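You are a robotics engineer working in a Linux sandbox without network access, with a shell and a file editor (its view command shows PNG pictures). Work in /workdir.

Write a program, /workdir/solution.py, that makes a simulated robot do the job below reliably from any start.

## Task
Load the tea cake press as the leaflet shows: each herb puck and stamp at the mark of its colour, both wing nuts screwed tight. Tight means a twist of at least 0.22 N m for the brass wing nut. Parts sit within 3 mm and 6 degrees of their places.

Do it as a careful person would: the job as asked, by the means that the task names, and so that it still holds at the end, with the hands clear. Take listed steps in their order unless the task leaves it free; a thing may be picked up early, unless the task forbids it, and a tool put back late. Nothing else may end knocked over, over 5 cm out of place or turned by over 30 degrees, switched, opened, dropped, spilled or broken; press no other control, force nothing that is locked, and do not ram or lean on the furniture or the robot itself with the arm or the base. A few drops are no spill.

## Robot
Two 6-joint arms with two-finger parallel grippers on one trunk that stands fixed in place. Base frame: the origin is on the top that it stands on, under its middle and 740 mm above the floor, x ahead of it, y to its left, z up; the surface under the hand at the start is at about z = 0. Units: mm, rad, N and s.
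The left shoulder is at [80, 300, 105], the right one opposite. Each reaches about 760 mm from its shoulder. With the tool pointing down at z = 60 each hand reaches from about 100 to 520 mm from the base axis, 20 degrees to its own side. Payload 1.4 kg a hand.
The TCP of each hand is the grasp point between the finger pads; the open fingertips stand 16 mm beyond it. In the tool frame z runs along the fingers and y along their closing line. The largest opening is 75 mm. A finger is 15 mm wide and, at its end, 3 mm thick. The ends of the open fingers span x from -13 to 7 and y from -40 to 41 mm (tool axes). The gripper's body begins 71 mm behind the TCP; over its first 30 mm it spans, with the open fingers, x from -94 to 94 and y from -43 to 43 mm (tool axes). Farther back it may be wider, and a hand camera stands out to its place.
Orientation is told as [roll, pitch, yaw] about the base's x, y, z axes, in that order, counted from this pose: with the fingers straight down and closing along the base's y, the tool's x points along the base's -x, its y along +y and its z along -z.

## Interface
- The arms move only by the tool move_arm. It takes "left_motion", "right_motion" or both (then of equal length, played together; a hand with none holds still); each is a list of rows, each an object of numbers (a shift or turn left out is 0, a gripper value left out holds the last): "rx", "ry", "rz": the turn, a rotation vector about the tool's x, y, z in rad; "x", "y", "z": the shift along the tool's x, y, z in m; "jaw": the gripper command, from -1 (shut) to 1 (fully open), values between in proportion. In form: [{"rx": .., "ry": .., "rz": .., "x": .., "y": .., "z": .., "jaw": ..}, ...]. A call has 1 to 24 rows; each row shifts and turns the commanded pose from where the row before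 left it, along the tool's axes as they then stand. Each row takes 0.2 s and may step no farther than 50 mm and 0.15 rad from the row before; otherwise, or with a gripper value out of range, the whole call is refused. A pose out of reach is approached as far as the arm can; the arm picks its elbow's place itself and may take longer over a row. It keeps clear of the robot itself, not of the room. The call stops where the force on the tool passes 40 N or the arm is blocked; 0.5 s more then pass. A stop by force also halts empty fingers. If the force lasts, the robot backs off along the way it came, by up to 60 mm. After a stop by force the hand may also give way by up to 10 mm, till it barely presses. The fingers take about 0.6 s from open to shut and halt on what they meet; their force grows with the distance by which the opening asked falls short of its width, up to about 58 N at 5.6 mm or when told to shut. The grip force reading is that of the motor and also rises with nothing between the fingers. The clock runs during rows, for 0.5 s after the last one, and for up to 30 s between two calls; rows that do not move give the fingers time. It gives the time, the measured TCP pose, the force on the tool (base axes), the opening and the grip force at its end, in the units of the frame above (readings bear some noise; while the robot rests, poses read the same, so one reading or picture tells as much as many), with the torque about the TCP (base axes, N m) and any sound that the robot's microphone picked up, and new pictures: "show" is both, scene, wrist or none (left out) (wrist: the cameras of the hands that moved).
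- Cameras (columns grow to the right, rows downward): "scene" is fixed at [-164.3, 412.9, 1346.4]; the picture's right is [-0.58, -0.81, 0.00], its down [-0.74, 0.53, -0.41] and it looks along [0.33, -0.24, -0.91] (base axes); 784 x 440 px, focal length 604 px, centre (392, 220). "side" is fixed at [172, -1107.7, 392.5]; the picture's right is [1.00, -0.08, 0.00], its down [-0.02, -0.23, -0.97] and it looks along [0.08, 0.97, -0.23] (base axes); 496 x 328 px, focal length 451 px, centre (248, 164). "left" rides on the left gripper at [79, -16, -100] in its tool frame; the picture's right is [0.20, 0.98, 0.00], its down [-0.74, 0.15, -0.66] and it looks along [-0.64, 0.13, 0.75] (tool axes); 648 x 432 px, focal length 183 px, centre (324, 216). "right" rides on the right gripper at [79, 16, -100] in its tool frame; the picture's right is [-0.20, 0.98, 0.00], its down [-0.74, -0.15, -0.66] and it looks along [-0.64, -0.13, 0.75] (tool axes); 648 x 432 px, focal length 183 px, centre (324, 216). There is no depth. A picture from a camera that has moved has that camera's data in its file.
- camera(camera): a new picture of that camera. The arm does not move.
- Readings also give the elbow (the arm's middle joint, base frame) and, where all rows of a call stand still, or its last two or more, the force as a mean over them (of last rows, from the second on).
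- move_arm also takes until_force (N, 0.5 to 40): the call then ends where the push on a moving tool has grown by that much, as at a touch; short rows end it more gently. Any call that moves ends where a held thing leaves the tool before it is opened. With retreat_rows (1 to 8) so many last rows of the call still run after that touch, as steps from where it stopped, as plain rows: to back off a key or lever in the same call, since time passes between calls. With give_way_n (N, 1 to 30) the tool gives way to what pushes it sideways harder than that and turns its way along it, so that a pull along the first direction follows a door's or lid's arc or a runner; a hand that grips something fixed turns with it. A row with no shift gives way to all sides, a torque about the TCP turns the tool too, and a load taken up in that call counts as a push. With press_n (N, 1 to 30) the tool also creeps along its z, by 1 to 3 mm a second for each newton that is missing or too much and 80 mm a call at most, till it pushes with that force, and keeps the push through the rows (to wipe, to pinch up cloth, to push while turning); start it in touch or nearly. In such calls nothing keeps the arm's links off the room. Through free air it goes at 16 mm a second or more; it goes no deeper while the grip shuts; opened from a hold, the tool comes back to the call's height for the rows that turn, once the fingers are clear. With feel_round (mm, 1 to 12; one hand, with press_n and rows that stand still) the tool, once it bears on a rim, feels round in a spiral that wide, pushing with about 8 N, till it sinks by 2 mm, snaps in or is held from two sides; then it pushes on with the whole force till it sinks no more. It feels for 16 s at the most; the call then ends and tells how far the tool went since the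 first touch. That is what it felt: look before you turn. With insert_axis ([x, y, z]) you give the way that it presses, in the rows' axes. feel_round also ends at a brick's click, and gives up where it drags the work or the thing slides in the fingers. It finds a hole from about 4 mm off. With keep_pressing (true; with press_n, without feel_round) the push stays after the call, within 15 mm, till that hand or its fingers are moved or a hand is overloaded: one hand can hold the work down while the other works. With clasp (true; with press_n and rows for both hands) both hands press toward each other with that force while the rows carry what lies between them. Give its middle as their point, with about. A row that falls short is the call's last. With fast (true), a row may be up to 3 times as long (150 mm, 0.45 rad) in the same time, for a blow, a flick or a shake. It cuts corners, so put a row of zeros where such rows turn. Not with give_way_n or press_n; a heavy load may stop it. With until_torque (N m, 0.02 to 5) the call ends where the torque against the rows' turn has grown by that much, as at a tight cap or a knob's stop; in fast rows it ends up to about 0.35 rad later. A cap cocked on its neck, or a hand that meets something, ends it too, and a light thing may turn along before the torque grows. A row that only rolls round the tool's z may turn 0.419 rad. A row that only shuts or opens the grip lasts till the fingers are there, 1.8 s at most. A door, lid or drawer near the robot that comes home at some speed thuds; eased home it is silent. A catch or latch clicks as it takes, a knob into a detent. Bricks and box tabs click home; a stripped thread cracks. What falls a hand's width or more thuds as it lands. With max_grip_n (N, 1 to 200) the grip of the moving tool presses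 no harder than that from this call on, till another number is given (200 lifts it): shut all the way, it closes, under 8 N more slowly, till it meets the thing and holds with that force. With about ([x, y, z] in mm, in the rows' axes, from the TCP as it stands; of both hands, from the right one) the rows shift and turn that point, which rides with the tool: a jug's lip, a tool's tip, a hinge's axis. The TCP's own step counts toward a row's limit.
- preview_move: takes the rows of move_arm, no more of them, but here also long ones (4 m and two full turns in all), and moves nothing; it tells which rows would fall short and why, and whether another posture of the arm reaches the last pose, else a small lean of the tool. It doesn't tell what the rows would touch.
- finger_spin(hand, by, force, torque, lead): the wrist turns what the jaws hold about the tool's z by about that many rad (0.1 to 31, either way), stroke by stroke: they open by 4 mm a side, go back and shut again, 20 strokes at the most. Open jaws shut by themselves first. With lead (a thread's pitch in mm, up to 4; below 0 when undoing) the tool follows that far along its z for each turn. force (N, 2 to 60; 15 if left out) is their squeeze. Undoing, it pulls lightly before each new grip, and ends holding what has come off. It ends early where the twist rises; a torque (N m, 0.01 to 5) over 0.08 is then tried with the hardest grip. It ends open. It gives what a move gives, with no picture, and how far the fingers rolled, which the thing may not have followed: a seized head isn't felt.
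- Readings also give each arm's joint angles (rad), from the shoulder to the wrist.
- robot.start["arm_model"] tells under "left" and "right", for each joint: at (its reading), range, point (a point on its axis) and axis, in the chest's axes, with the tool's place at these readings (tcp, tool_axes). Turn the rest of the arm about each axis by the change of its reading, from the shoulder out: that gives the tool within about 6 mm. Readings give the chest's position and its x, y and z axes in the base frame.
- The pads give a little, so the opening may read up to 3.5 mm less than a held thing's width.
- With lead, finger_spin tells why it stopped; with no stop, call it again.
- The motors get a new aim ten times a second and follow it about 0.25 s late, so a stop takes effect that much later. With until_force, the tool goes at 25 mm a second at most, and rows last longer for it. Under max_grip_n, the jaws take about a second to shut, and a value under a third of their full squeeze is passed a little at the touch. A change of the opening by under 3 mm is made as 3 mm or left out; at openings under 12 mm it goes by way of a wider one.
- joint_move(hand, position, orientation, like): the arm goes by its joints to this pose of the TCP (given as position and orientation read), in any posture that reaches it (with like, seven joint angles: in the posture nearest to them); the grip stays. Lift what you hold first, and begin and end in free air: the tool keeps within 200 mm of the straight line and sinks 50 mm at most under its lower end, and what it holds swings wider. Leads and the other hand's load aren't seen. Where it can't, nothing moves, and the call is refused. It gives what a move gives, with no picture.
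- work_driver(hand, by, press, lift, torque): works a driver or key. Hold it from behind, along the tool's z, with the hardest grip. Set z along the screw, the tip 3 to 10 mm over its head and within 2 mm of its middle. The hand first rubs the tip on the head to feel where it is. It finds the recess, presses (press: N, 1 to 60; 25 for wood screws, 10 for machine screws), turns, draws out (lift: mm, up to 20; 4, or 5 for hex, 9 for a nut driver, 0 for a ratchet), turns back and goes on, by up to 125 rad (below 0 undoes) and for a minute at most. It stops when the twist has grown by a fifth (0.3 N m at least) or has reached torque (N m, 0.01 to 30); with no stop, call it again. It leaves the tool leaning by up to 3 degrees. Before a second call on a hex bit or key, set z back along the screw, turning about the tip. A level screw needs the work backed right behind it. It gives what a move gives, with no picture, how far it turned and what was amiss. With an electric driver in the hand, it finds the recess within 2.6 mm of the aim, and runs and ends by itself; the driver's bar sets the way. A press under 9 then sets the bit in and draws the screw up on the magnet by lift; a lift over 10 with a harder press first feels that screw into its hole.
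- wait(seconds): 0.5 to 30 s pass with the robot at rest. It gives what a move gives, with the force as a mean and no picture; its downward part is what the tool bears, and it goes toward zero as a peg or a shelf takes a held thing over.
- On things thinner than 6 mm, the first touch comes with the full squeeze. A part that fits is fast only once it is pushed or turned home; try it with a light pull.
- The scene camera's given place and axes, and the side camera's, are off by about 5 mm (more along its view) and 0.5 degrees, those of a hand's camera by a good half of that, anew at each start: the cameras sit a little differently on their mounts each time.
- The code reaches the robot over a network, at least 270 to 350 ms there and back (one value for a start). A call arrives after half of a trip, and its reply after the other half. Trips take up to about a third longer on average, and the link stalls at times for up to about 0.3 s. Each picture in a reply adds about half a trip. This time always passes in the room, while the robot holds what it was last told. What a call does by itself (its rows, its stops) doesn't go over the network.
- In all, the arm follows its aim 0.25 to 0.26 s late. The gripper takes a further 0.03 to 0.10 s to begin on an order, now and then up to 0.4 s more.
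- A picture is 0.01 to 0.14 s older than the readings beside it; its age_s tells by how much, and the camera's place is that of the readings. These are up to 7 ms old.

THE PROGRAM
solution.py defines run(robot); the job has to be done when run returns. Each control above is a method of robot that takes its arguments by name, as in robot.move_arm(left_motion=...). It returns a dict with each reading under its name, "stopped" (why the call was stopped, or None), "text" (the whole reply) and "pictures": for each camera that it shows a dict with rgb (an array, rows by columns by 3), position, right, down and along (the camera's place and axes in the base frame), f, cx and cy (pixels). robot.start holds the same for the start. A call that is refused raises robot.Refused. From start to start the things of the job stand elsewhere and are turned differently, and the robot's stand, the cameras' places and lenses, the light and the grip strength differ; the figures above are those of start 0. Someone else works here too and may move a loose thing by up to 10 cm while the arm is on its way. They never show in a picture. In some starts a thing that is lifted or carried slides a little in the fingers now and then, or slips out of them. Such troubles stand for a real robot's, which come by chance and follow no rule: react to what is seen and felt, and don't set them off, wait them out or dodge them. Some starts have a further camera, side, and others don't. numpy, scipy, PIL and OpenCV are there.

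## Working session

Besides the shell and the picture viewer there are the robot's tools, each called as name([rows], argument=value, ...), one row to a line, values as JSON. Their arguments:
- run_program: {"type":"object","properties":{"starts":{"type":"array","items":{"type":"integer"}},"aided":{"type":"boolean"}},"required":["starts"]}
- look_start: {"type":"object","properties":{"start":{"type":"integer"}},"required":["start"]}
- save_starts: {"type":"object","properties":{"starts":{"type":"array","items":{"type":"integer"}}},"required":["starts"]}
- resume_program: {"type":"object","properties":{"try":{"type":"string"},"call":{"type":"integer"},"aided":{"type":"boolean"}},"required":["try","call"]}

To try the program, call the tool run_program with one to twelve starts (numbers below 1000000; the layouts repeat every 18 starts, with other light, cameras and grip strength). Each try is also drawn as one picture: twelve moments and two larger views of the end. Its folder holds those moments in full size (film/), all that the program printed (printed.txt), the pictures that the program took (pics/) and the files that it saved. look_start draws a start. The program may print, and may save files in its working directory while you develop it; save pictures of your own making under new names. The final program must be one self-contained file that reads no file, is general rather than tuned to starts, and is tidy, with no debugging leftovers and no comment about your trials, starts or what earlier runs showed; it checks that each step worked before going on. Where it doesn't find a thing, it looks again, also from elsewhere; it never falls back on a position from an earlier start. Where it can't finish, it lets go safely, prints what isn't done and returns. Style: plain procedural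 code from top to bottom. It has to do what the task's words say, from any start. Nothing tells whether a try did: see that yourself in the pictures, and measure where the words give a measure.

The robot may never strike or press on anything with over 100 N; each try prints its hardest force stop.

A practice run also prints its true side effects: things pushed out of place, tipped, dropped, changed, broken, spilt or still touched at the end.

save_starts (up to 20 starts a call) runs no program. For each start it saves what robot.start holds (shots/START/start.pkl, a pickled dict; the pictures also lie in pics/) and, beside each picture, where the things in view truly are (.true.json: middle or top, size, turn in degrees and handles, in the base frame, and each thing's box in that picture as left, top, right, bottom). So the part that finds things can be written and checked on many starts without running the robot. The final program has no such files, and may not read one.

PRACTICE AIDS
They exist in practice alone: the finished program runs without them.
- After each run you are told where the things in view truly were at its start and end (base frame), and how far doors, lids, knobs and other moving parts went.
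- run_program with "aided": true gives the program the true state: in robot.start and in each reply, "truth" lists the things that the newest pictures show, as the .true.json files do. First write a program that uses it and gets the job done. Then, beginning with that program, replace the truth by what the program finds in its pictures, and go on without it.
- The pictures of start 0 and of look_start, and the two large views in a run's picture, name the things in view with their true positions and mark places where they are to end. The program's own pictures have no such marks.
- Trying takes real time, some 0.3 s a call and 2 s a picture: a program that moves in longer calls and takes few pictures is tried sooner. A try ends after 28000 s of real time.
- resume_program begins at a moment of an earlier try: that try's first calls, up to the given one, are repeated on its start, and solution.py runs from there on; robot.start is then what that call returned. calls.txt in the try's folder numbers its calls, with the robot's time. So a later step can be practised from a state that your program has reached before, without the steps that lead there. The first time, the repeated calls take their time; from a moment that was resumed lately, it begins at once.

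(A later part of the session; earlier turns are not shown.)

View /workdir/runs/055_start369/film.png

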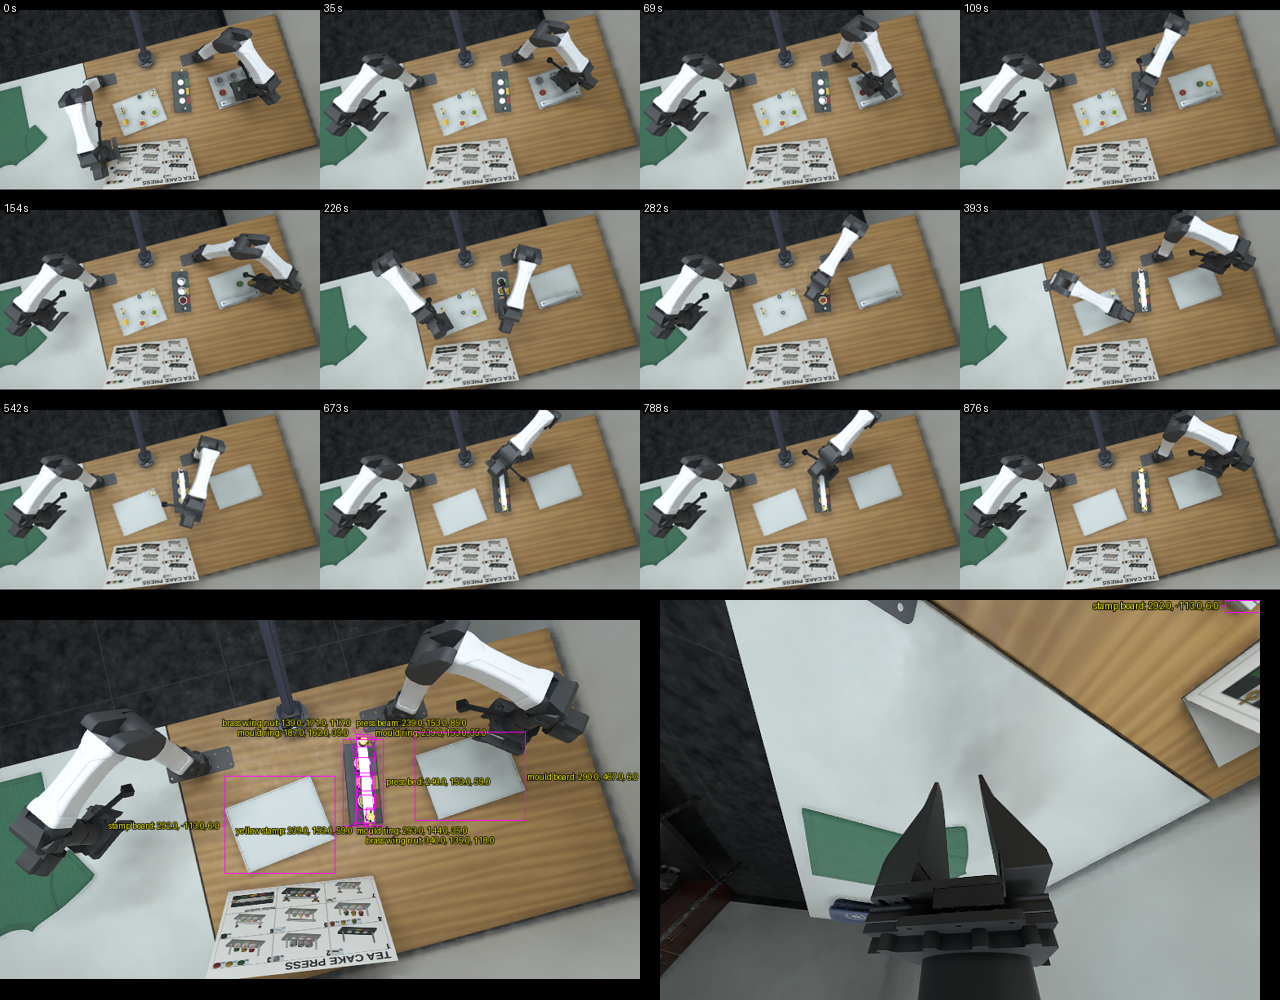

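```bash
cd /workdir; ls runs/055_start369 runs/055_start369/film | head -40; tail -22 runs/055_start369/calls.txt | cut -c1-260; cat src/i_nuts.py
```

```text
runs/055_start369:
calls.txt
film
film.png
pics
printed.txt
solution.py

runs/055_start369/film:
00_0s.png
01_35s.png
02_69s.png
03_109s.png
04_154s.png
05_226s.png
06_282s.png
07_393s.png
08_542s.png
09_673s.png
10_788s.png
11_876s.png
367 842.1 s move_arm
368 844.3 s move_arm
369 845.7 s move_arm
370 847.2 s move_arm
371 848.6 s move_arm
372 849.7 s move_arm
373 850.7 s move_arm
374 852.2 s move_arm
375 853.5 s move_arm
376 857.0 s move_arm
377 859.0 s move_arm
378 860.4 s move_arm
379 861.9 s move_arm
380 863.1 s move_arm
381 864.1 s move_arm
382 865.3 s move_arm
383 866.4 s move_arm
384 867.4 s move_arm
385 868.7 s move_arm
386 870.1 s move_arm
387 871.7 s move_arm
388 876.3 s move_arm


# ---------------------------------------------------------------- the wing nuts

THREAD_PITCH = 1.5
NUT_HOLD = grasp("nut", -0.24)
NUT_GAP = 60.0
STROKE_END = -np.pi / 2
CAUGHT, SNUG = 3.5, 8.8
TIGHT = 0.45


def depth_of(nut):
    """How far a nut has gone down its thread. Its turns tell that better than the pictures do,
    unless these show beyond doubt that it has turned idly."""
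    idle = np.median(nut.starts[-3:]) - np.median(nut.starts[:3]) - 2.2 if nut.starts else 0.0
    return THREAD_PITCH * nut.turned / (2 * np.pi) - max(idle, 0.0)


def spun(job, arm, nut, tool, angle, lead=0.0, swing=0.14):
    """Rows that swing the hand from a pose about a nut's axis; a positive angle is clockwise from above."""
    axis = upright(*nut.place[:3, 3])
    angles = np.linspace(0, angle, int(abs(angle) / (0.93 * swing)) + 2)[1:]
    tools = [axis @ upright(0, 0, -lead * each / (2 * np.pi), -each) @ inv(axis) @ tool for each in angles]
    return rows_through(arm, leaned(job, arm, tools), 45, swing)


def twist_of(arm, tool):
    """How far the hand is turned, anticlockwise from above, from facing away from the arm's foot."""
    return wrap(heading(tool) + np.pi - bearing(arm, tool))


def room_to_turn(job, arm):
    return twist_of(arm, tool_of(job, arm)) - STROKE_END


def turn_nut(job, arm, nut, angle, swing=0.14, **options):
    """Turn the gripped nut. Tells whether the twist stopped it."""
    before = twist_of(arm, tool_of(job, arm))
    play(job, arm, spun(job, arm, nut, tool_of(job, arm), angle, THREAD_PITCH, swing), **options)
    gained = before - twist_of(arm, tool_of(job, arm))
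    nut.place = nut.place @ upright(0, 0, -THREAD_PITCH * gained / (2 * np.pi), -gained)
    nut.turned += gained
    return bool(job.reply["stopped"])


def nut_hold(arm, nut):
    """The tool's pose for the one of the two grips on a nut's hub that allows the longer stroke."""
    ahead = (heading(nut.place) - bearing(arm, nut.place) - STROKE_END - 0.3) % np.pi + STROKE_END + 0.3
    return upright(*nut.place[:3, 3], bearing(arm, nut.place) + ahead) @ NUT_HOLD


def unseat(job, nut):
    job.seated, nut.seated = {place: part for place, part in job.seated.items() if part is not nut}, False


def lose_nut(job, nut):
    unseat(job, nut)
    forget(nut)
    raise Mishap("the nut is not on its post")


def sight_nut(job, arm, nut):
    """Find the turn of a nut on its post in the newest picture, and the height from which it seems to have started.
    One that is well down its thread is there even if it shows badly."""
    view, fits = observe(job, arm), []
    for yaws in (None, NUT_TURNS):
        fits.append(fit_thing(view, "nut", None, nut.place, (1.5, 1.5, 1.2, 0.004, 0.004, 0.1), nut, yaws))
        trace("nut", fits[-1].match, fits[-1].step, (inv(job.bed.place) @ fits[-1].place)[:3, 3], nut.turned / np.pi, depth_of(nut))
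        if fits[-1].match > 0.35:
            break
    fit = max(fits, key=lambda fit: fit.match + 0.05 * (fit is fits[0]))
    if fit.match > 0.17:
        nut.place = levelled(fit.place)
        nut.starts.append(nut.place[2, 3] + THREAD_PITCH * nut.turned / (2 * np.pi))
    elif depth_of(nut) < CAUGHT:
        lose_nut(job, nut)


def swing_back(job, arm, nut):
    """Let go of the nut and swing back round it to the next grip."""
    play(job, arm, [jaw(NUT_GAP)])
    for _ in range(3):
        tool = upright(*nut.place[:3, 3], heading(tool_of(job, arm)) + np.pi) @ NUT_HOLD
        angle = twist_of(arm, tool) - twist_of(arm, nut_hold(arm, nut))
        if not play(job, arm, spun(job, arm, nut, tool, angle, swing=0.4), picture=True, fast=True):
            return sight_nut(job, arm, nut)
    raise Mishap("the hand could not swing back round the nut")


def reach_nut(job, arm, nut):
    """Bring the open fingers round a nut on its post."""
    travel(job, arm, lifted(nut_hold(arm, nut), 22), picture=True, gap=NUT_GAP)
    sight_nut(job, arm, nut)
    travel(job, arm, nut_hold(arm, nut), picture=True)
    sight_nut(job, arm, nut)


def grip_nut(job, arm, nut, force):
    """Shut the fingers on a nut's hub."""
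    if abs(twist_of(arm, tool_of(job, arm)) - twist_of(arm, nut_hold(arm, nut))) > 1:
        swing_back(job, arm, nut)
    settle(job, arm, nut_hold(arm, nut), 1.5)
    play(job, arm, [jaw(0)], max_grip_n=force)
    if arm.gap < 12 and depth_of(nut) < CAUGHT:
        lose_nut(job, nut)
    if abs(arm.gap - GRIP_WIDTH["nut"] + 1.5) > 3:
        raise Mishap("the fingers missed the hub of the nut")


def start_nut(job, arm, index):
    """Press the held nut lightly on its post and turn it onto the thread."""
    nut = arm.part
    move(job, arm, lifted(tool_of(job, arm), -1.5))
    nut.place = levelled(tool_of(job, arm) @ arm.grip)
    arm.part, nut.seated, job.seated["nut", index] = None, True, nut
    turn_nut(job, arm, nut, np.clip(room_to_turn(job, arm) + 0.3, 0.02, 0.7), until_torque=0.25)
    swing_back(job, arm, nut)


def hand_at_nut(job, index):
    """Gives the nearest arm, with its open fingers round the nut on this post, and the nut."""
    if ("nut", index) not in job.seated:
        load(job, "nut", index)
    nut = job.seated["nut", index]
    arm = nearest_arm(job, nut.place)
    if norm(apply(tool_of(job, arm), (0, 0, PAD)) - apply(nut.place, (0, 0, 9))) > 8:
        reach_nut(job, arm, nut)
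    return arm, nut


def take_off(job, arm, nut):
    """Lift a gripped nut that does not go down off its post, unless a light pull shows that its thread holds."""
    tool = tool_of(job, arm)
    take_hold(job, arm, nut, GRIP_WIDTH["nut"])
    if not move(job, arm, lifted(tool, 12), stride=4, until_force=12):
        unseat(job, nut)
        raise Mishap("the nut has not caught its thread")
    arm.part = None
    move(job, arm, tool)


def run_down(job, index):
    """Screw a nut down till it is just short of its collar: any farther, it would lever the beam up."""
    arm, nut = hand_at_nut(job, index)
    stiff_strokes = 0
    for stroke in range(26):
        if depth_of(nut) > SNUG - 0.1 - 0.5 * min(stiff_strokes, 5):
            return
        grip_nut(job, arm, nut, 25)
        if stroke == 10 and depth_of(nut) < CAUGHT + 1:
            take_off(job, arm, nut)
        if depth_of(nut) < 2:
            move(job, arm, lifted(tool_of(job, arm), -1.5))
        angle = min(room_to_turn(job, arm), 2 * np.pi * (SNUG - depth_of(nut)) / THREAD_PITCH)
        stiff = turn_nut(job, arm, nut, angle, 0.29, until_torque=0.15, fast=True)
        stiff_strokes = stiff_strokes + 1 if stiff else 0
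        swing_back(job, arm, nut)
    raise Mishap("the nut does not go down its thread")


def tighten(job, index, torque):
    """Turn a nut till the wrist reads this twist. The reading includes the joint's friction."""
    arm, nut = hand_at_nut(job, index)
    for _ in range(10):
        grip_nut(job, arm, nut, 58)
        twist = 0.0
        if turn_nut(job, arm, nut, room_to_turn(job, arm), 0.1, until_torque=0.21):
            while twist < torque and room_to_turn(job, arm) > -0.25:
                turn_nut(job, arm, nut, 0.06)
                twist = job.reply[arm.hand + "_moment"][2]
                trace("M", twist, nut.turned / np.pi)
        swing_back(job, arm, nut)
        if twist >= torque:
            return
    raise Mishap("the nut does not get tight")
```

```bash
cd /workdir && python - <<'E'
import glob,re,cv2,numpy as np
for s in (369,):
    run=f'runs/055_start{s}'
    pics=sorted(glob.glob(run+'/pics/*.png'))+sorted(glob.glob(run+'/pics/*.jpg'))
    print(len(pics), [p.split('/')[-1] for p in pics[::8]])
E
```

```text
148 ['000_left.png', '011_left.png', '042_left.png', '060_left.png', '077_left.png', '097_left.png', '113_left.png', '137_right.png', '154_left.png', '171_left.png', '187_left.png', '201_left.png', '227_left.png', '250_left.png', '295_left.png', '322_left.png', '350_left.png', '393_left.png', '429_left.png']
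```

```bash
cd /workdir && python - <<'E'
import glob,re,cv2,numpy as np
run='runs/055_start369'
pics=sorted(glob.glob(run+'/pics/*.png'))
sel=[p for p in pics if 105<int(p.split('/')[-1][:3])<200 and 'left' in p]
sel=sel[::max(len(sel)//11,1)][:11]+[pics[-1]]
ims=[]
for p in sel:
    im=cv2.imread(p)[40:330,120:520].copy(); cv2.putText(im,p.split('/')[-1],(4,16),0,0.5,(0,255,255),1); ims.append(im)
while len(ims)%4: ims.append(ims[-1]*0)
cv2.imwrite('v/chk369.png',np.vstack([np.hstack(ims[i:i+4]) for i in range(0,len(ims),4)]))
E
```

```text
(no output)
```

View /workdir/v/chk369.png

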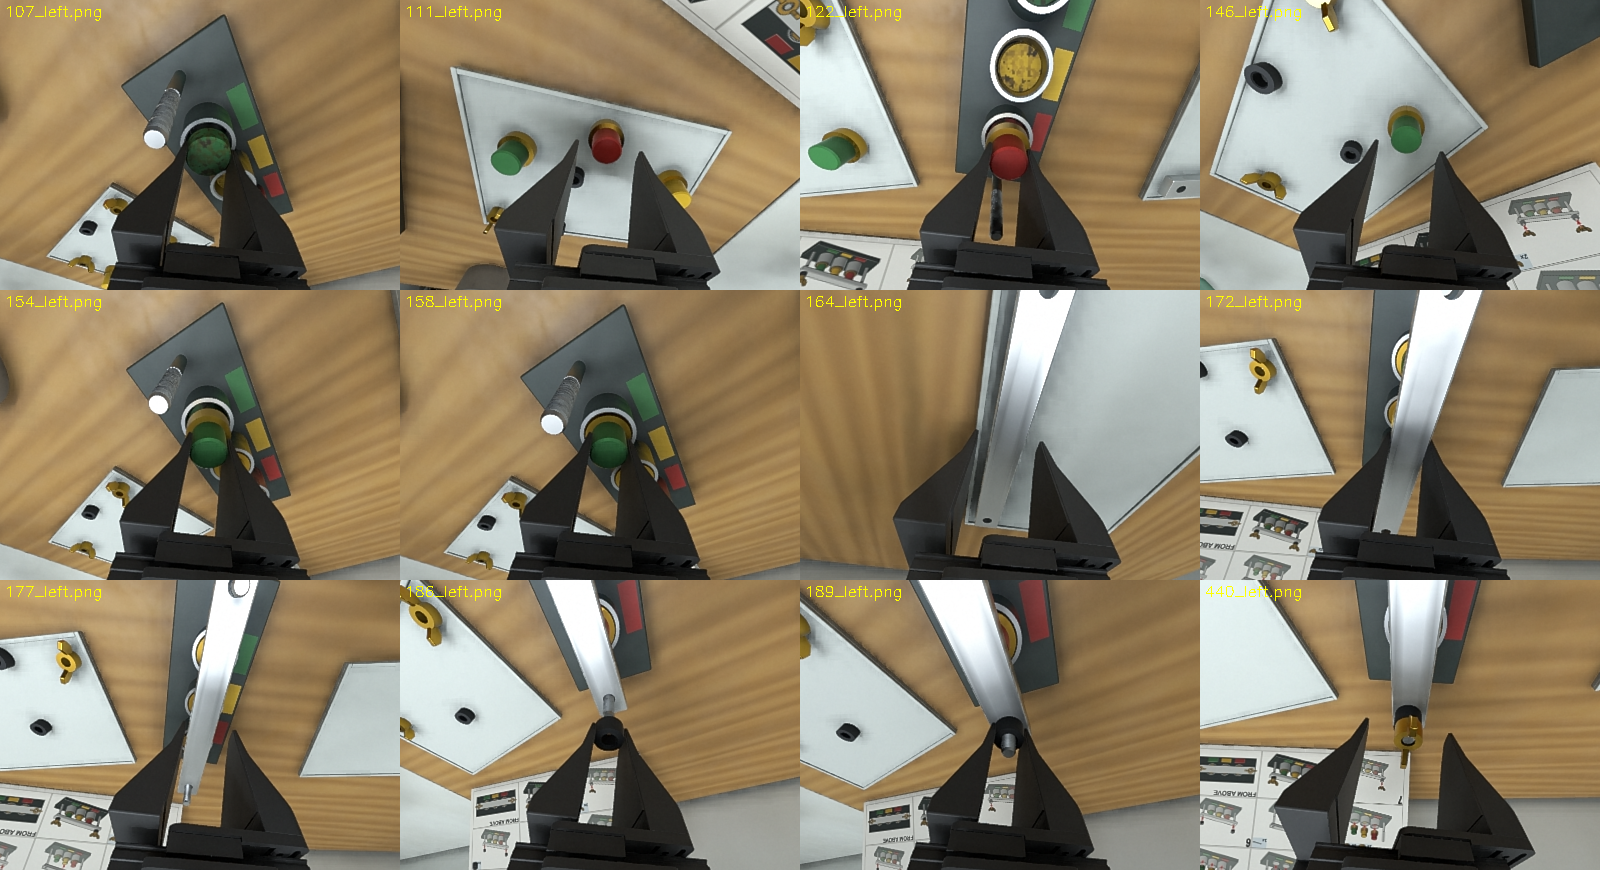

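```bash
cd /workdir && python - <<'E'
import glob,re,cv2,numpy as np
rows=[]
for s in (364,373,374):
    run=f'runs/055_start{s}'
    pics=[p for p in sorted(glob.glob(run+'/pics/*.png')) if 'left' in p or 'right' in p]
    sel=[p for p in pics if 78<int(p.split('/')[-1][:3])<150]
    sel=[sel[i] for i in np.linspace(0,len(sel)-1,12).astype(int)]
    ims=[]
    for p in sel:
        im=cv2.resize(cv2.imread(p)[20:300,170:490],(266,233)); cv2.putText(im,f"{s} "+p.split('/')[-1][:-4],(4,16),0,0.5,(0,255,255),1); ims.append(im)
    rows+= [np.hstack(ims[:6]),np.hstack(ims[6:])]
cv2.imwrite('v/chk3.png',np.vstack(rows))
E
```

```text
(no output)
```

View /workdir/v/chk3.png

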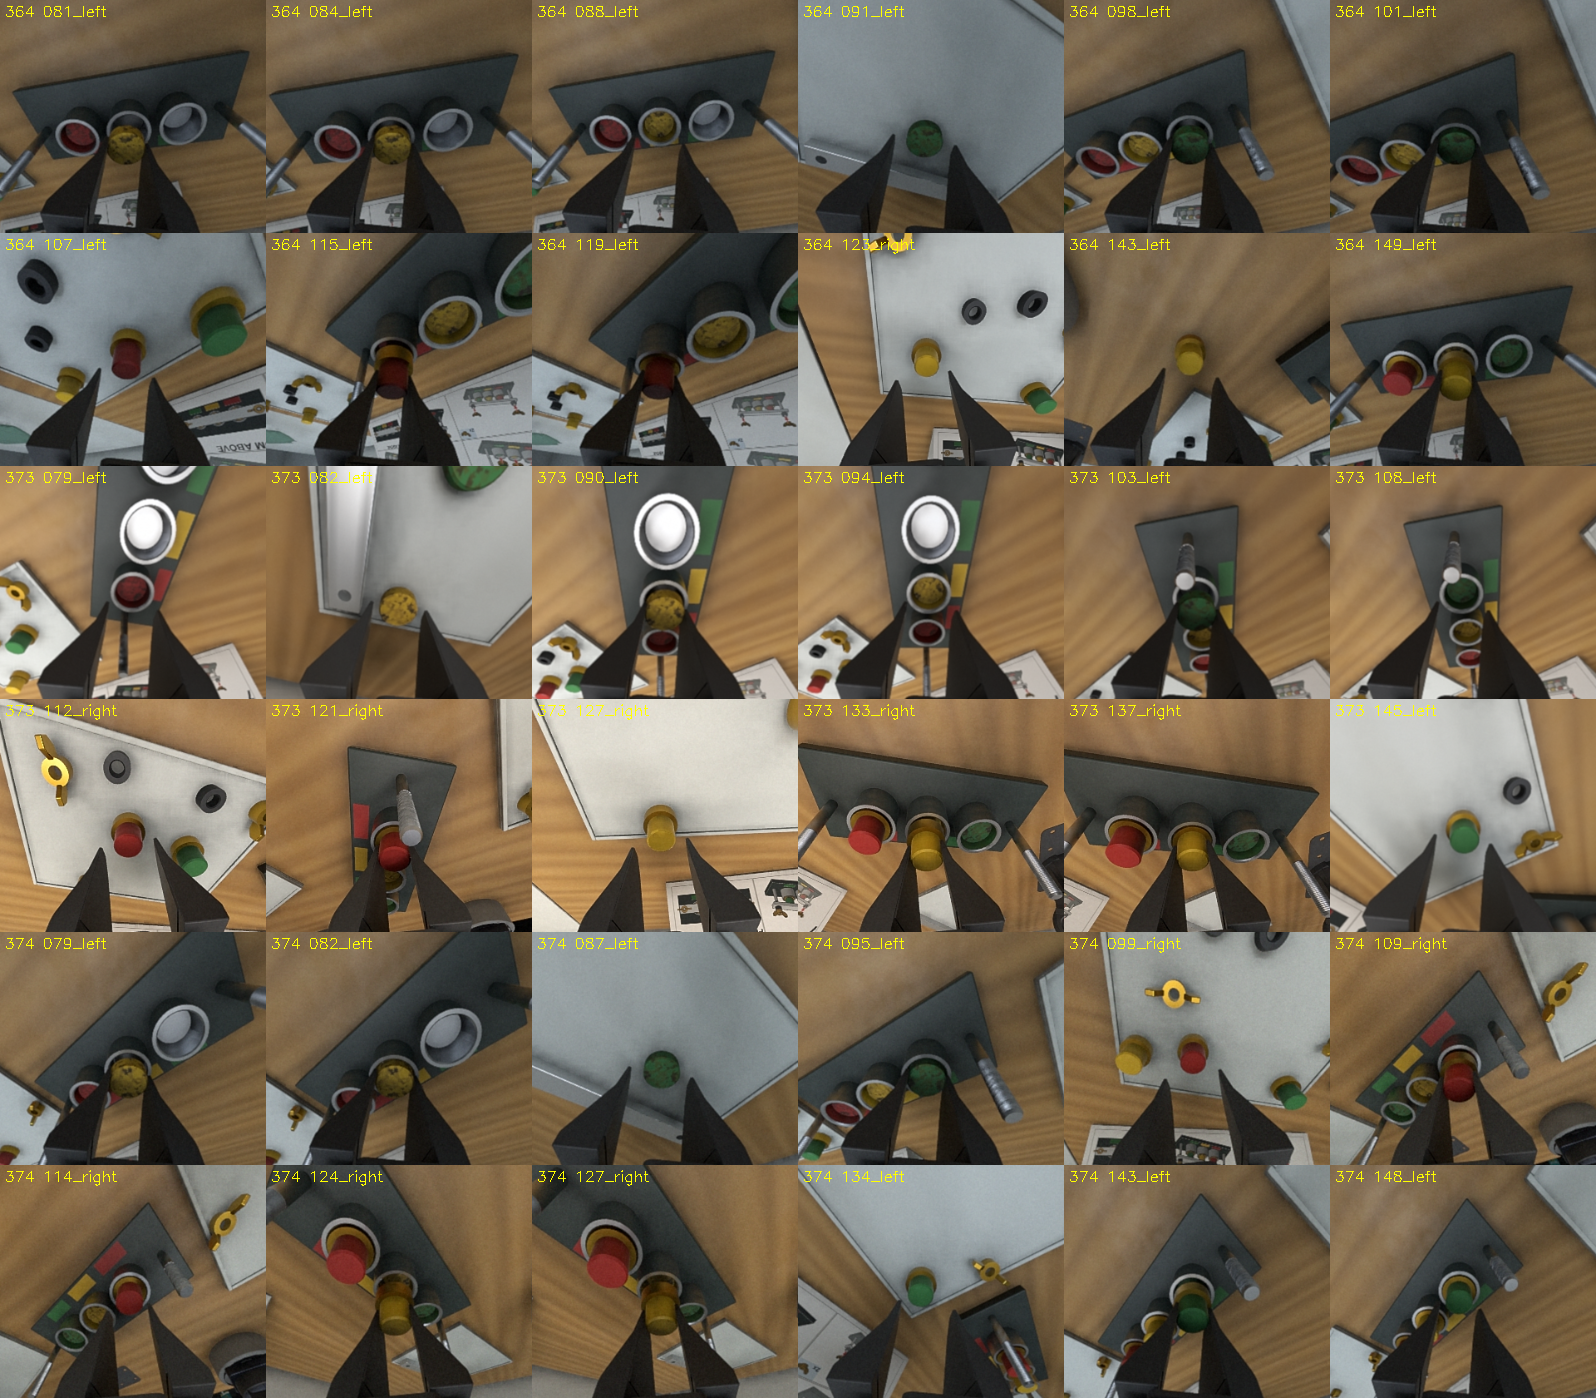

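```bash
cd /workdir && cat src/d_look.py src/f_survey.py
```

```text
# ---------------------------------------------------------------- keeping track of things

GOOD_FIT, WEAK_FIT = 0.45, 0.33
SUPPORT = dict(bed=0.42, board=0.6)
NUT_TURNS = tuple(np.arange(-12, 12) * np.pi / 24)


def forget(part):
    """Enter a part as lost from sight; from now on it may have fallen over."""
    part.kind, part.lost, part.upset = part.role, True, True


def floor_under(job, points):
    """The height of the table, the board or the bed under each point."""
    heights = np.zeros(len(points))
    for landmark in known_landmarks(job):
        heights[stands_on(landmark, points)] = BED_TOP if landmark is job.bed else BOARD_TOP
    return heights


def floor_at(job, place):
    return floor_under(job, place[None, :3, 3])[0]


def known_things(job):
    return [part for part in job.parts if not part.lost] + [job.bed] * (job.bed.place is not None)


def in_hand(job, part):
    return any(arm.part is part for arm in job.arms)


def hand_view(job, arm):
    """The hand camera's newest picture, with all that may hide things in it."""
    view = make_view(job.reply["pictures"].get(arm.hand) or job.robot.camera(camera=arm.hand)["pictures"][arm.hand])
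    aim(job, arm, view)
    return view


def aim(job, arm, view):
    view.camera = tool_of(job, arm) @ mount_of(job, arm)
    view.blocks = []
    for each in job.arms:
        tool = tool_of(job, each)
        view.blocks.append((tool, gripper_solids(round(each.gap)), None))
        if each.part is not None:
            each.part.place = tool @ each.grip
    view.blocks += [(thing.place, SHAPES[thing.kind].solids, thing) for thing in known_things(job)
                    if apart(thing.place, view.camera) < 450]


def shown(view, thing):
    """The share of a thing's outline that should show in a view."""
    return seen_edges(view, thing.kind, thing, [], inv(view.camera) @ thing.place)[3]


def learn_mount(job, arm, view):
    """Find how the camera sits on the hand from the fingertips in its picture."""
    slopes = mount_slopes(job, arm, np.eye(4))
    spread = slopes @ job.doubt @ slopes.T + np.diag(np.square([0.1, 0.1, 0.1, 0.002, 0.002, 0.002]))
    fit = fit_edges(view, lambda _: fingertip_edges(arm.gap), inv(mount_of(job, arm)), spread)
    trace("mount", arm.hand, fit.support, fit.step)
    if fit.support > 0.6:
        learn(job, slopes, spread, fit)
    aim(job, arm, view)


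def fit_landmark(job, arm, view, landmark):
    """Fit a landmark's edges within what the filter leaves in doubt."""
    aim(job, arm, view)
    slopes = landmark_slopes(job, arm, landmark)
    spread = slopes @ job.doubt @ slopes.T + np.diag(np.square([0.1, 0.1, 0.1, 0.001, 0.001, 0.0005]))
    riders = [part for part in job.seated.values() if part.kind in ("ring", "beam") and landmark is job.bed]
    edges = partial(seen_edges, view, landmark.kind, landmark, riders)
    fit = fit_edges(view, edges, inv(view.camera) @ landmark.place, spread)
    fit.slopes, fit.spread, fit.surprise = slopes, spread, fit.step @ np.linalg.solve(spread, fit.step)
    trace("landmark", landmark.kind, fit.support, fit.visible, fit.surprise, fit.step)
    return fit


def sight_landmark(job, arm, view, landmark):
    """Correct the filter by a landmark's edges. Someone may have moved it: then it is entered anew.
    Tells whether it was seen."""
    fit = fit_landmark(job, arm, view, landmark)
    if fit.support < SUPPORT[landmark.kind] + 0.1:
        near = [each for each in landmark_fits(view, landmark.kind, landmark)
                if apart(each.place, landmark.place) < 130]
        if near and near[0].support > fit.support + 0.12:
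            set_landmark(job, landmark, near[0].place)
            fit = fit_landmark(job, arm, view, landmark)
    elif fit.surprise > 12 and norm(fit.step[:2]) > 5:
        set_landmark(job, landmark, landmark.place)
        fit = fit_landmark(job, arm, view, landmark)
    landmark.missed = fit.support < SUPPORT[landmark.kind]
    if not landmark.missed:
        learn(job, fit.slopes, fit.spread, fit)
        aim(job, arm, view)
        landmark.sighted = True
    return not landmark.missed


def sight_part(job, view, part):
    """Refit a part that stands somewhere. Tells whether it is still there. Brass shows only faintly on wood."""
    refit = partial(fit_thing, view, part.kind, part.colour, part.place, (2.5, 2.5, 1.0, 0.02, 0.02, 0.06), part)
    fit = refit()
    if part.role == "nut" and fit.match < 0.6:
        other = refit(NUT_TURNS)
        fit = other if other.match > fit.match + 0.08 else fit
    trace("part", part.kind, part.colour, fit.match, fit.paint, fit.visible, fit.step)
    if part.upset and not part.seated and fit.match < 0.7:
        rivals = {kind: fit_roughly(view, kind, part.colour, levelled(part.place), part)
                  for kind in [part.role] + FALLEN[part.role] if kind != part.kind}
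        trace("form", {kind: round(each.match, 2) for kind, each in rivals.items()})
        for kind in sorted(rivals, key=lambda kind: -rivals[kind].match):
            if rivals[kind].match > max(fit.match + 0.1, 0.4):
                part.kind, fit = kind, rivals[kind]
    there = fit.match > (0.18 if part.kind == "nut" and floor_at(job, part.place) == 0 else 0.33)
    if fit.match > 0.38 or there and norm(fit.step[:2]) < 2:
        part.place = fit.place
    return there


def fit_roughly(view, kind, colour, guess, owner=None):
    """Fit a part that may lie in any turn within about a centimetre of a guess."""
    yaws = [0.0] if kind in ROUND else np.radians(np.arange(0, 360, 12))
    return fit_thing(view, kind, colour, guess, (3, 3, 1.5, 0.06, 0.04, 0.1), owner, yaws, 4)


def ground_match(job, view, kind, place):
    """How well the ground round a part looks like the table, board or bed that should be there."""
    points = apply(place, along(oblong(128, 24, 0), 10)[0] if kind == "beam" else circle(RADIUS[kind] + 8, 0, 24))
    points[:, 2] = floor_under(job, points)
    eye = apply(inv(place), view.camera[:3, 3])
    points = points[~np.any([hidden(apply(inv(place), points), eye, body, 2) for body in SHAPES[kind].solids], axis=0)]
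    seen = apply(inv(view.camera), points)
    clear = in_sight(view, seen, None)
    if clear.sum() < 4:
        return 0.0
    rgb = sample(view.rgb, project(view, seen[clear]))[0]
    wood, coloured = colour_match(rgb, "warm"), colour_match(rgb, "coloured")
    return np.mean(np.where(points[clear, 2] == 0, wood, (1 - wood) * (1 - coloured)))


def fit_candidate(job, view, kind, colour, guess):
    """Fit a part to a spot that the search gave for a part on a board."""
    ray = guess[:3, 3] + (0, 0, SHAPES[kind].top) - view.camera[:3, 3]
    guess = pose(ray * (floor_at(job, guess) - BOARD_TOP) / ray[2]) @ guess
    spread = (3, 3, 1.5, 0.04, 0.04, 0.03 if kind == "beam" else 0.1)
    if "tilted" in kind:
        fit = fit_roughly(view, kind, colour, guess)
    else:
        fit = fit_thing(view, kind, colour, guess, spread, yaws=NUT_TURNS if kind == "nut" else None)
    grounded = ramp(ground_match(job, view, kind, fit.place), 0.4, 0.7)
    expected = any(part.upset and part.lost and apart(part.place, fit.place) < 50 for part in job.parts)
    fit.quality *= max(grounded, 0.8 * expected) * ramp(fit.visible, 0.4, 0.7)
    if kind == "puck" and fit.quality > WEAK_FIT:
        as_stamp = fit_thing(view, "stamp", colour, fit.place, spread)
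        fit.quality *= as_stamp.quality <= fit.quality - 0.1
    return fit


def perched_fits(job, view, kind, colour):
    """Fits of a part that has come to rest, perhaps askew, on the bed, the beam or the rings."""
    bearers = [(round(thing.place[2, 3] + SHAPES[thing.kind].top), thing) for thing in known_things(job)
               if thing.kind in ("bed", "beam", "ring") and thing.kind != kind]
    fits = [fit_thing(view, kind, colour, guess, (3, 3, 3, 0.12, 0.12, 0.1), yaws=NUT_TURNS if kind == "nut" else None)
            for floor in {top for top, _ in bearers} for guess in candidates(view, kind, colour, floor + 2, 4)
            if any(top == floor and overlap(kind, lifted(guess, -14), thing) for top, thing in bearers)]
    return [fit for fit in fits if fit.visible > 0.55]


def overlap(kind, place, thing):
    spot = (inv(thing.place) @ place)[:3, 3]
    if thing.kind in ("beam", "bed"):
        spot[0] = max(abs(spot[0]) - 120 + RADIUS[thing.kind], 0)
    level = 5 - HEIGHT[kind] < spot[2] < 0.7 * HEIGHT.get(thing.kind, BED_TOP)
    return level and norm(spot[:2]) < 0.8 * (RADIUS[kind] + RADIUS[thing.kind])


def may_be_at(job, part, place):
    """Only an upset part can be on the press, and what shows its colour on the bed's marks is one of these."""
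    if floor_at(job, place) < BED_TOP:
        return True
    on_marks = (np.abs((inv(job.bed.place) @ place)[:3, 3] - (0, -38, BED_TOP)) < (85, 15, 10)).all()
    return part.upset and not (on_marks and part.role in ("puck", "stamp", "nut"))


def discover(job, view, lenient=False):
    """Search a view for the parts whose places are not known.
    It takes a good fit unless it is lenient, and a better one where a hand has reached in vain."""
    wanted, fits = [part for part in job.parts if part.lost], []
    for role, colour in dict.fromkeys((part.role, part.colour) for part in wanted):
        count = 3 if colour or role == "beam" else 8
        guesses = [(role, guess) for guess in candidates(view, role, colour, BOARD_TOP, count)]
        if any(part.upset and (part.role, part.colour) == (role, colour) for part in wanted):
            guesses += [(kind, guess) for kind in FALLEN[role] for guess in blobs(view, kind, colour, BOARD_TOP, count)]
            fits += [(fit, role, role, colour) for fit in perched_fits(job, view, role, colour)]
        fits += [(fit_candidate(job, view, kind, colour, guess), role, kind, colour) for kind, guess in guesses]
    for fit, role, kind, colour in sorted(fits, key=lambda entry: -entry[0].quality - 0.08 * (entry[2] == entry[1])):
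        part = next((part for part in wanted if (part.role, part.colour) == (role, colour) and part.lost
                     and may_be_at(job, part, fit.place)), None)
        free = not any(overlap(kind, fit.place, thing) for thing in known_things(job))
        misses = sum(apart(fit.place, spot) < 15 for spot in job.misses)
        least = WEAK_FIT + 0.04 * misses if lenient else GOOD_FIT + 0.2 * misses
        if fit.quality > 0.2:
            trace("candidate", kind, colour, fit.quality, fit.paint, fit.visible, fit.place[:3, 3], free, part is not None)
        if part is not None and free and fit.quality > least:
            part.kind, part.place, part.lost = kind, fit.place, False


def landmark_fits(view, kind, owner=None):
    """The good fits of a bed or a board anywhere in a view, the best first."""
    fits = [fit_thing(view, kind, None, guess, (8, 8, 8, 0.02, 0.02, 0.06), owner)
            for guess in candidates(view, kind, None, 0, 4)]
    return sorted((fit for fit in fits if fit.quality > GOOD_FIT), key=lambda fit: -fit.quality)


def discover_landmarks(job, view):
    """Search a view for the bed and the boards, as far as they are not known or were not where they should be."""
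    for kind in dict.fromkeys(landmark.kind for landmark in job.landmarks if landmark.missed):
        for fit in landmark_fits(view, kind):
            wanted = [landmark for landmark in job.landmarks if landmark.kind == kind and landmark.missed
                      and (landmark.place is None or apart(fit.place, landmark.place) < 160)]
            if wanted and all(other.missed or apart(fit.place, other.place) > 140 for other in job.landmarks):
                set_landmark(job, wanted[0], fit.place)


def observe(job, arm):
    """Take in the hand camera's newest picture: first the landmarks, then what the hand holds, then the parts."""
    view = hand_view(job, arm)
    tool = tool_of(job, arm)
    for landmark in sorted(known_landmarks(job), key=lambda each: apart(each.place, tool)):
        if apart(landmark.place, tool) < 230 and shown(view, landmark) > (0.12 if landmark is job.bed else 0.25):
            if sight_landmark(job, arm, view, landmark) and landmark is job.bed:
                read_marks(job, view)
    gone = []
    for part in job.parts:
        if not (part.lost or part.seated or in_hand(job, part)) and apart(part.place, tool) < 130 \
                and shown(view, part) > 0.55 and not sight_part(job, view, part):
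            forget(part)
            gone.append(part)
    if gone:
        aim(job, arm, view)
        discover(job, view)
    return view


# ---------------------------------------------------------------- the survey

def nearest_arm(job, place):
    return min(job.arms, key=lambda arm: apart(arm.foot, place))


def look_from(job, arm, x, y, twist=0.0):
    """Look down on a point of the table from as high as the hand gets."""
    offset = np.array([x, y]) - arm.foot[:2, 3]
    spot = arm.foot[:2, 3] + offset * np.clip(norm(offset), 175, 340) / norm(offset)
    travel(job, arm, facing(arm, *spot, HIGH, twist), picture=True, gap=FULL_GAP)
    return observe(job, arm)


def find_landmarks(job):
    """Find the bed and the boards in the scene picture; move the arms if they are in the way."""
    discover_landmarks(job, make_view(job.reply["pictures"]["scene"]))
    for reach, swing in ((175, 0.0), (200, 1.1), (200, -0.5)):
        if all(landmark.place is not None for landmark in job.landmarks):
            return
        for arm in job.arms:
            spot = arm.foot[:2, 3] + reach * np.array([np.cos(swing), np.sin(swing) * np.sign(arm.foot[1, 3])])
            discover_landmarks(job, look_from(job, arm, *spot))
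        discover_landmarks(job, make_view(job.robot.camera(camera="scene")["pictures"]["scene"]))
    if job.bed.place is None:
        raise Stuck("the press bed was not found")


def survey(job):
    for arm in job.arms:
        learn_mount(job, arm, hand_view(job, arm))
    find_landmarks(job)
    for landmark in job.landmarks[::-1]:
        if landmark.place is not None:
            arm = nearest_arm(job, landmark.place)
            view = look_from(job, arm, *landmark.place[:2, 3])
            learn_mount(job, arm, view)
            discover(job, view)


def search(job, parts):
    """Look from one place after another till one of these parts is found. In a second round a weak fit will do."""
    spots = [(part.place[0, 3] + dx, part.place[1, 3] + dy) for part in parts if part.place is not None
             for dx, dy in ((-30, 0), (-60, 70), (-60, -70))]
    spots += [(board.place[0, 3] - 50, board.place[1, 3] + dy) for dy in (70, -70)
              for board in job.landmarks[1:] if board.place is not None]
    spots += [(x, y) for x in (170, 320) for y in range(-420, 600, 125)]
    for lenient, (x, y) in product((False, True), spots):
        if not all(part.lost for part in parts):
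            return
        discover(job, look_from(job, nearest_arm(job, pose((x, y, 0))), x, y), lenient)
    if all(part.lost for part in parts):
        raise Stuck(f"the {parts[0].role} was not found")
```

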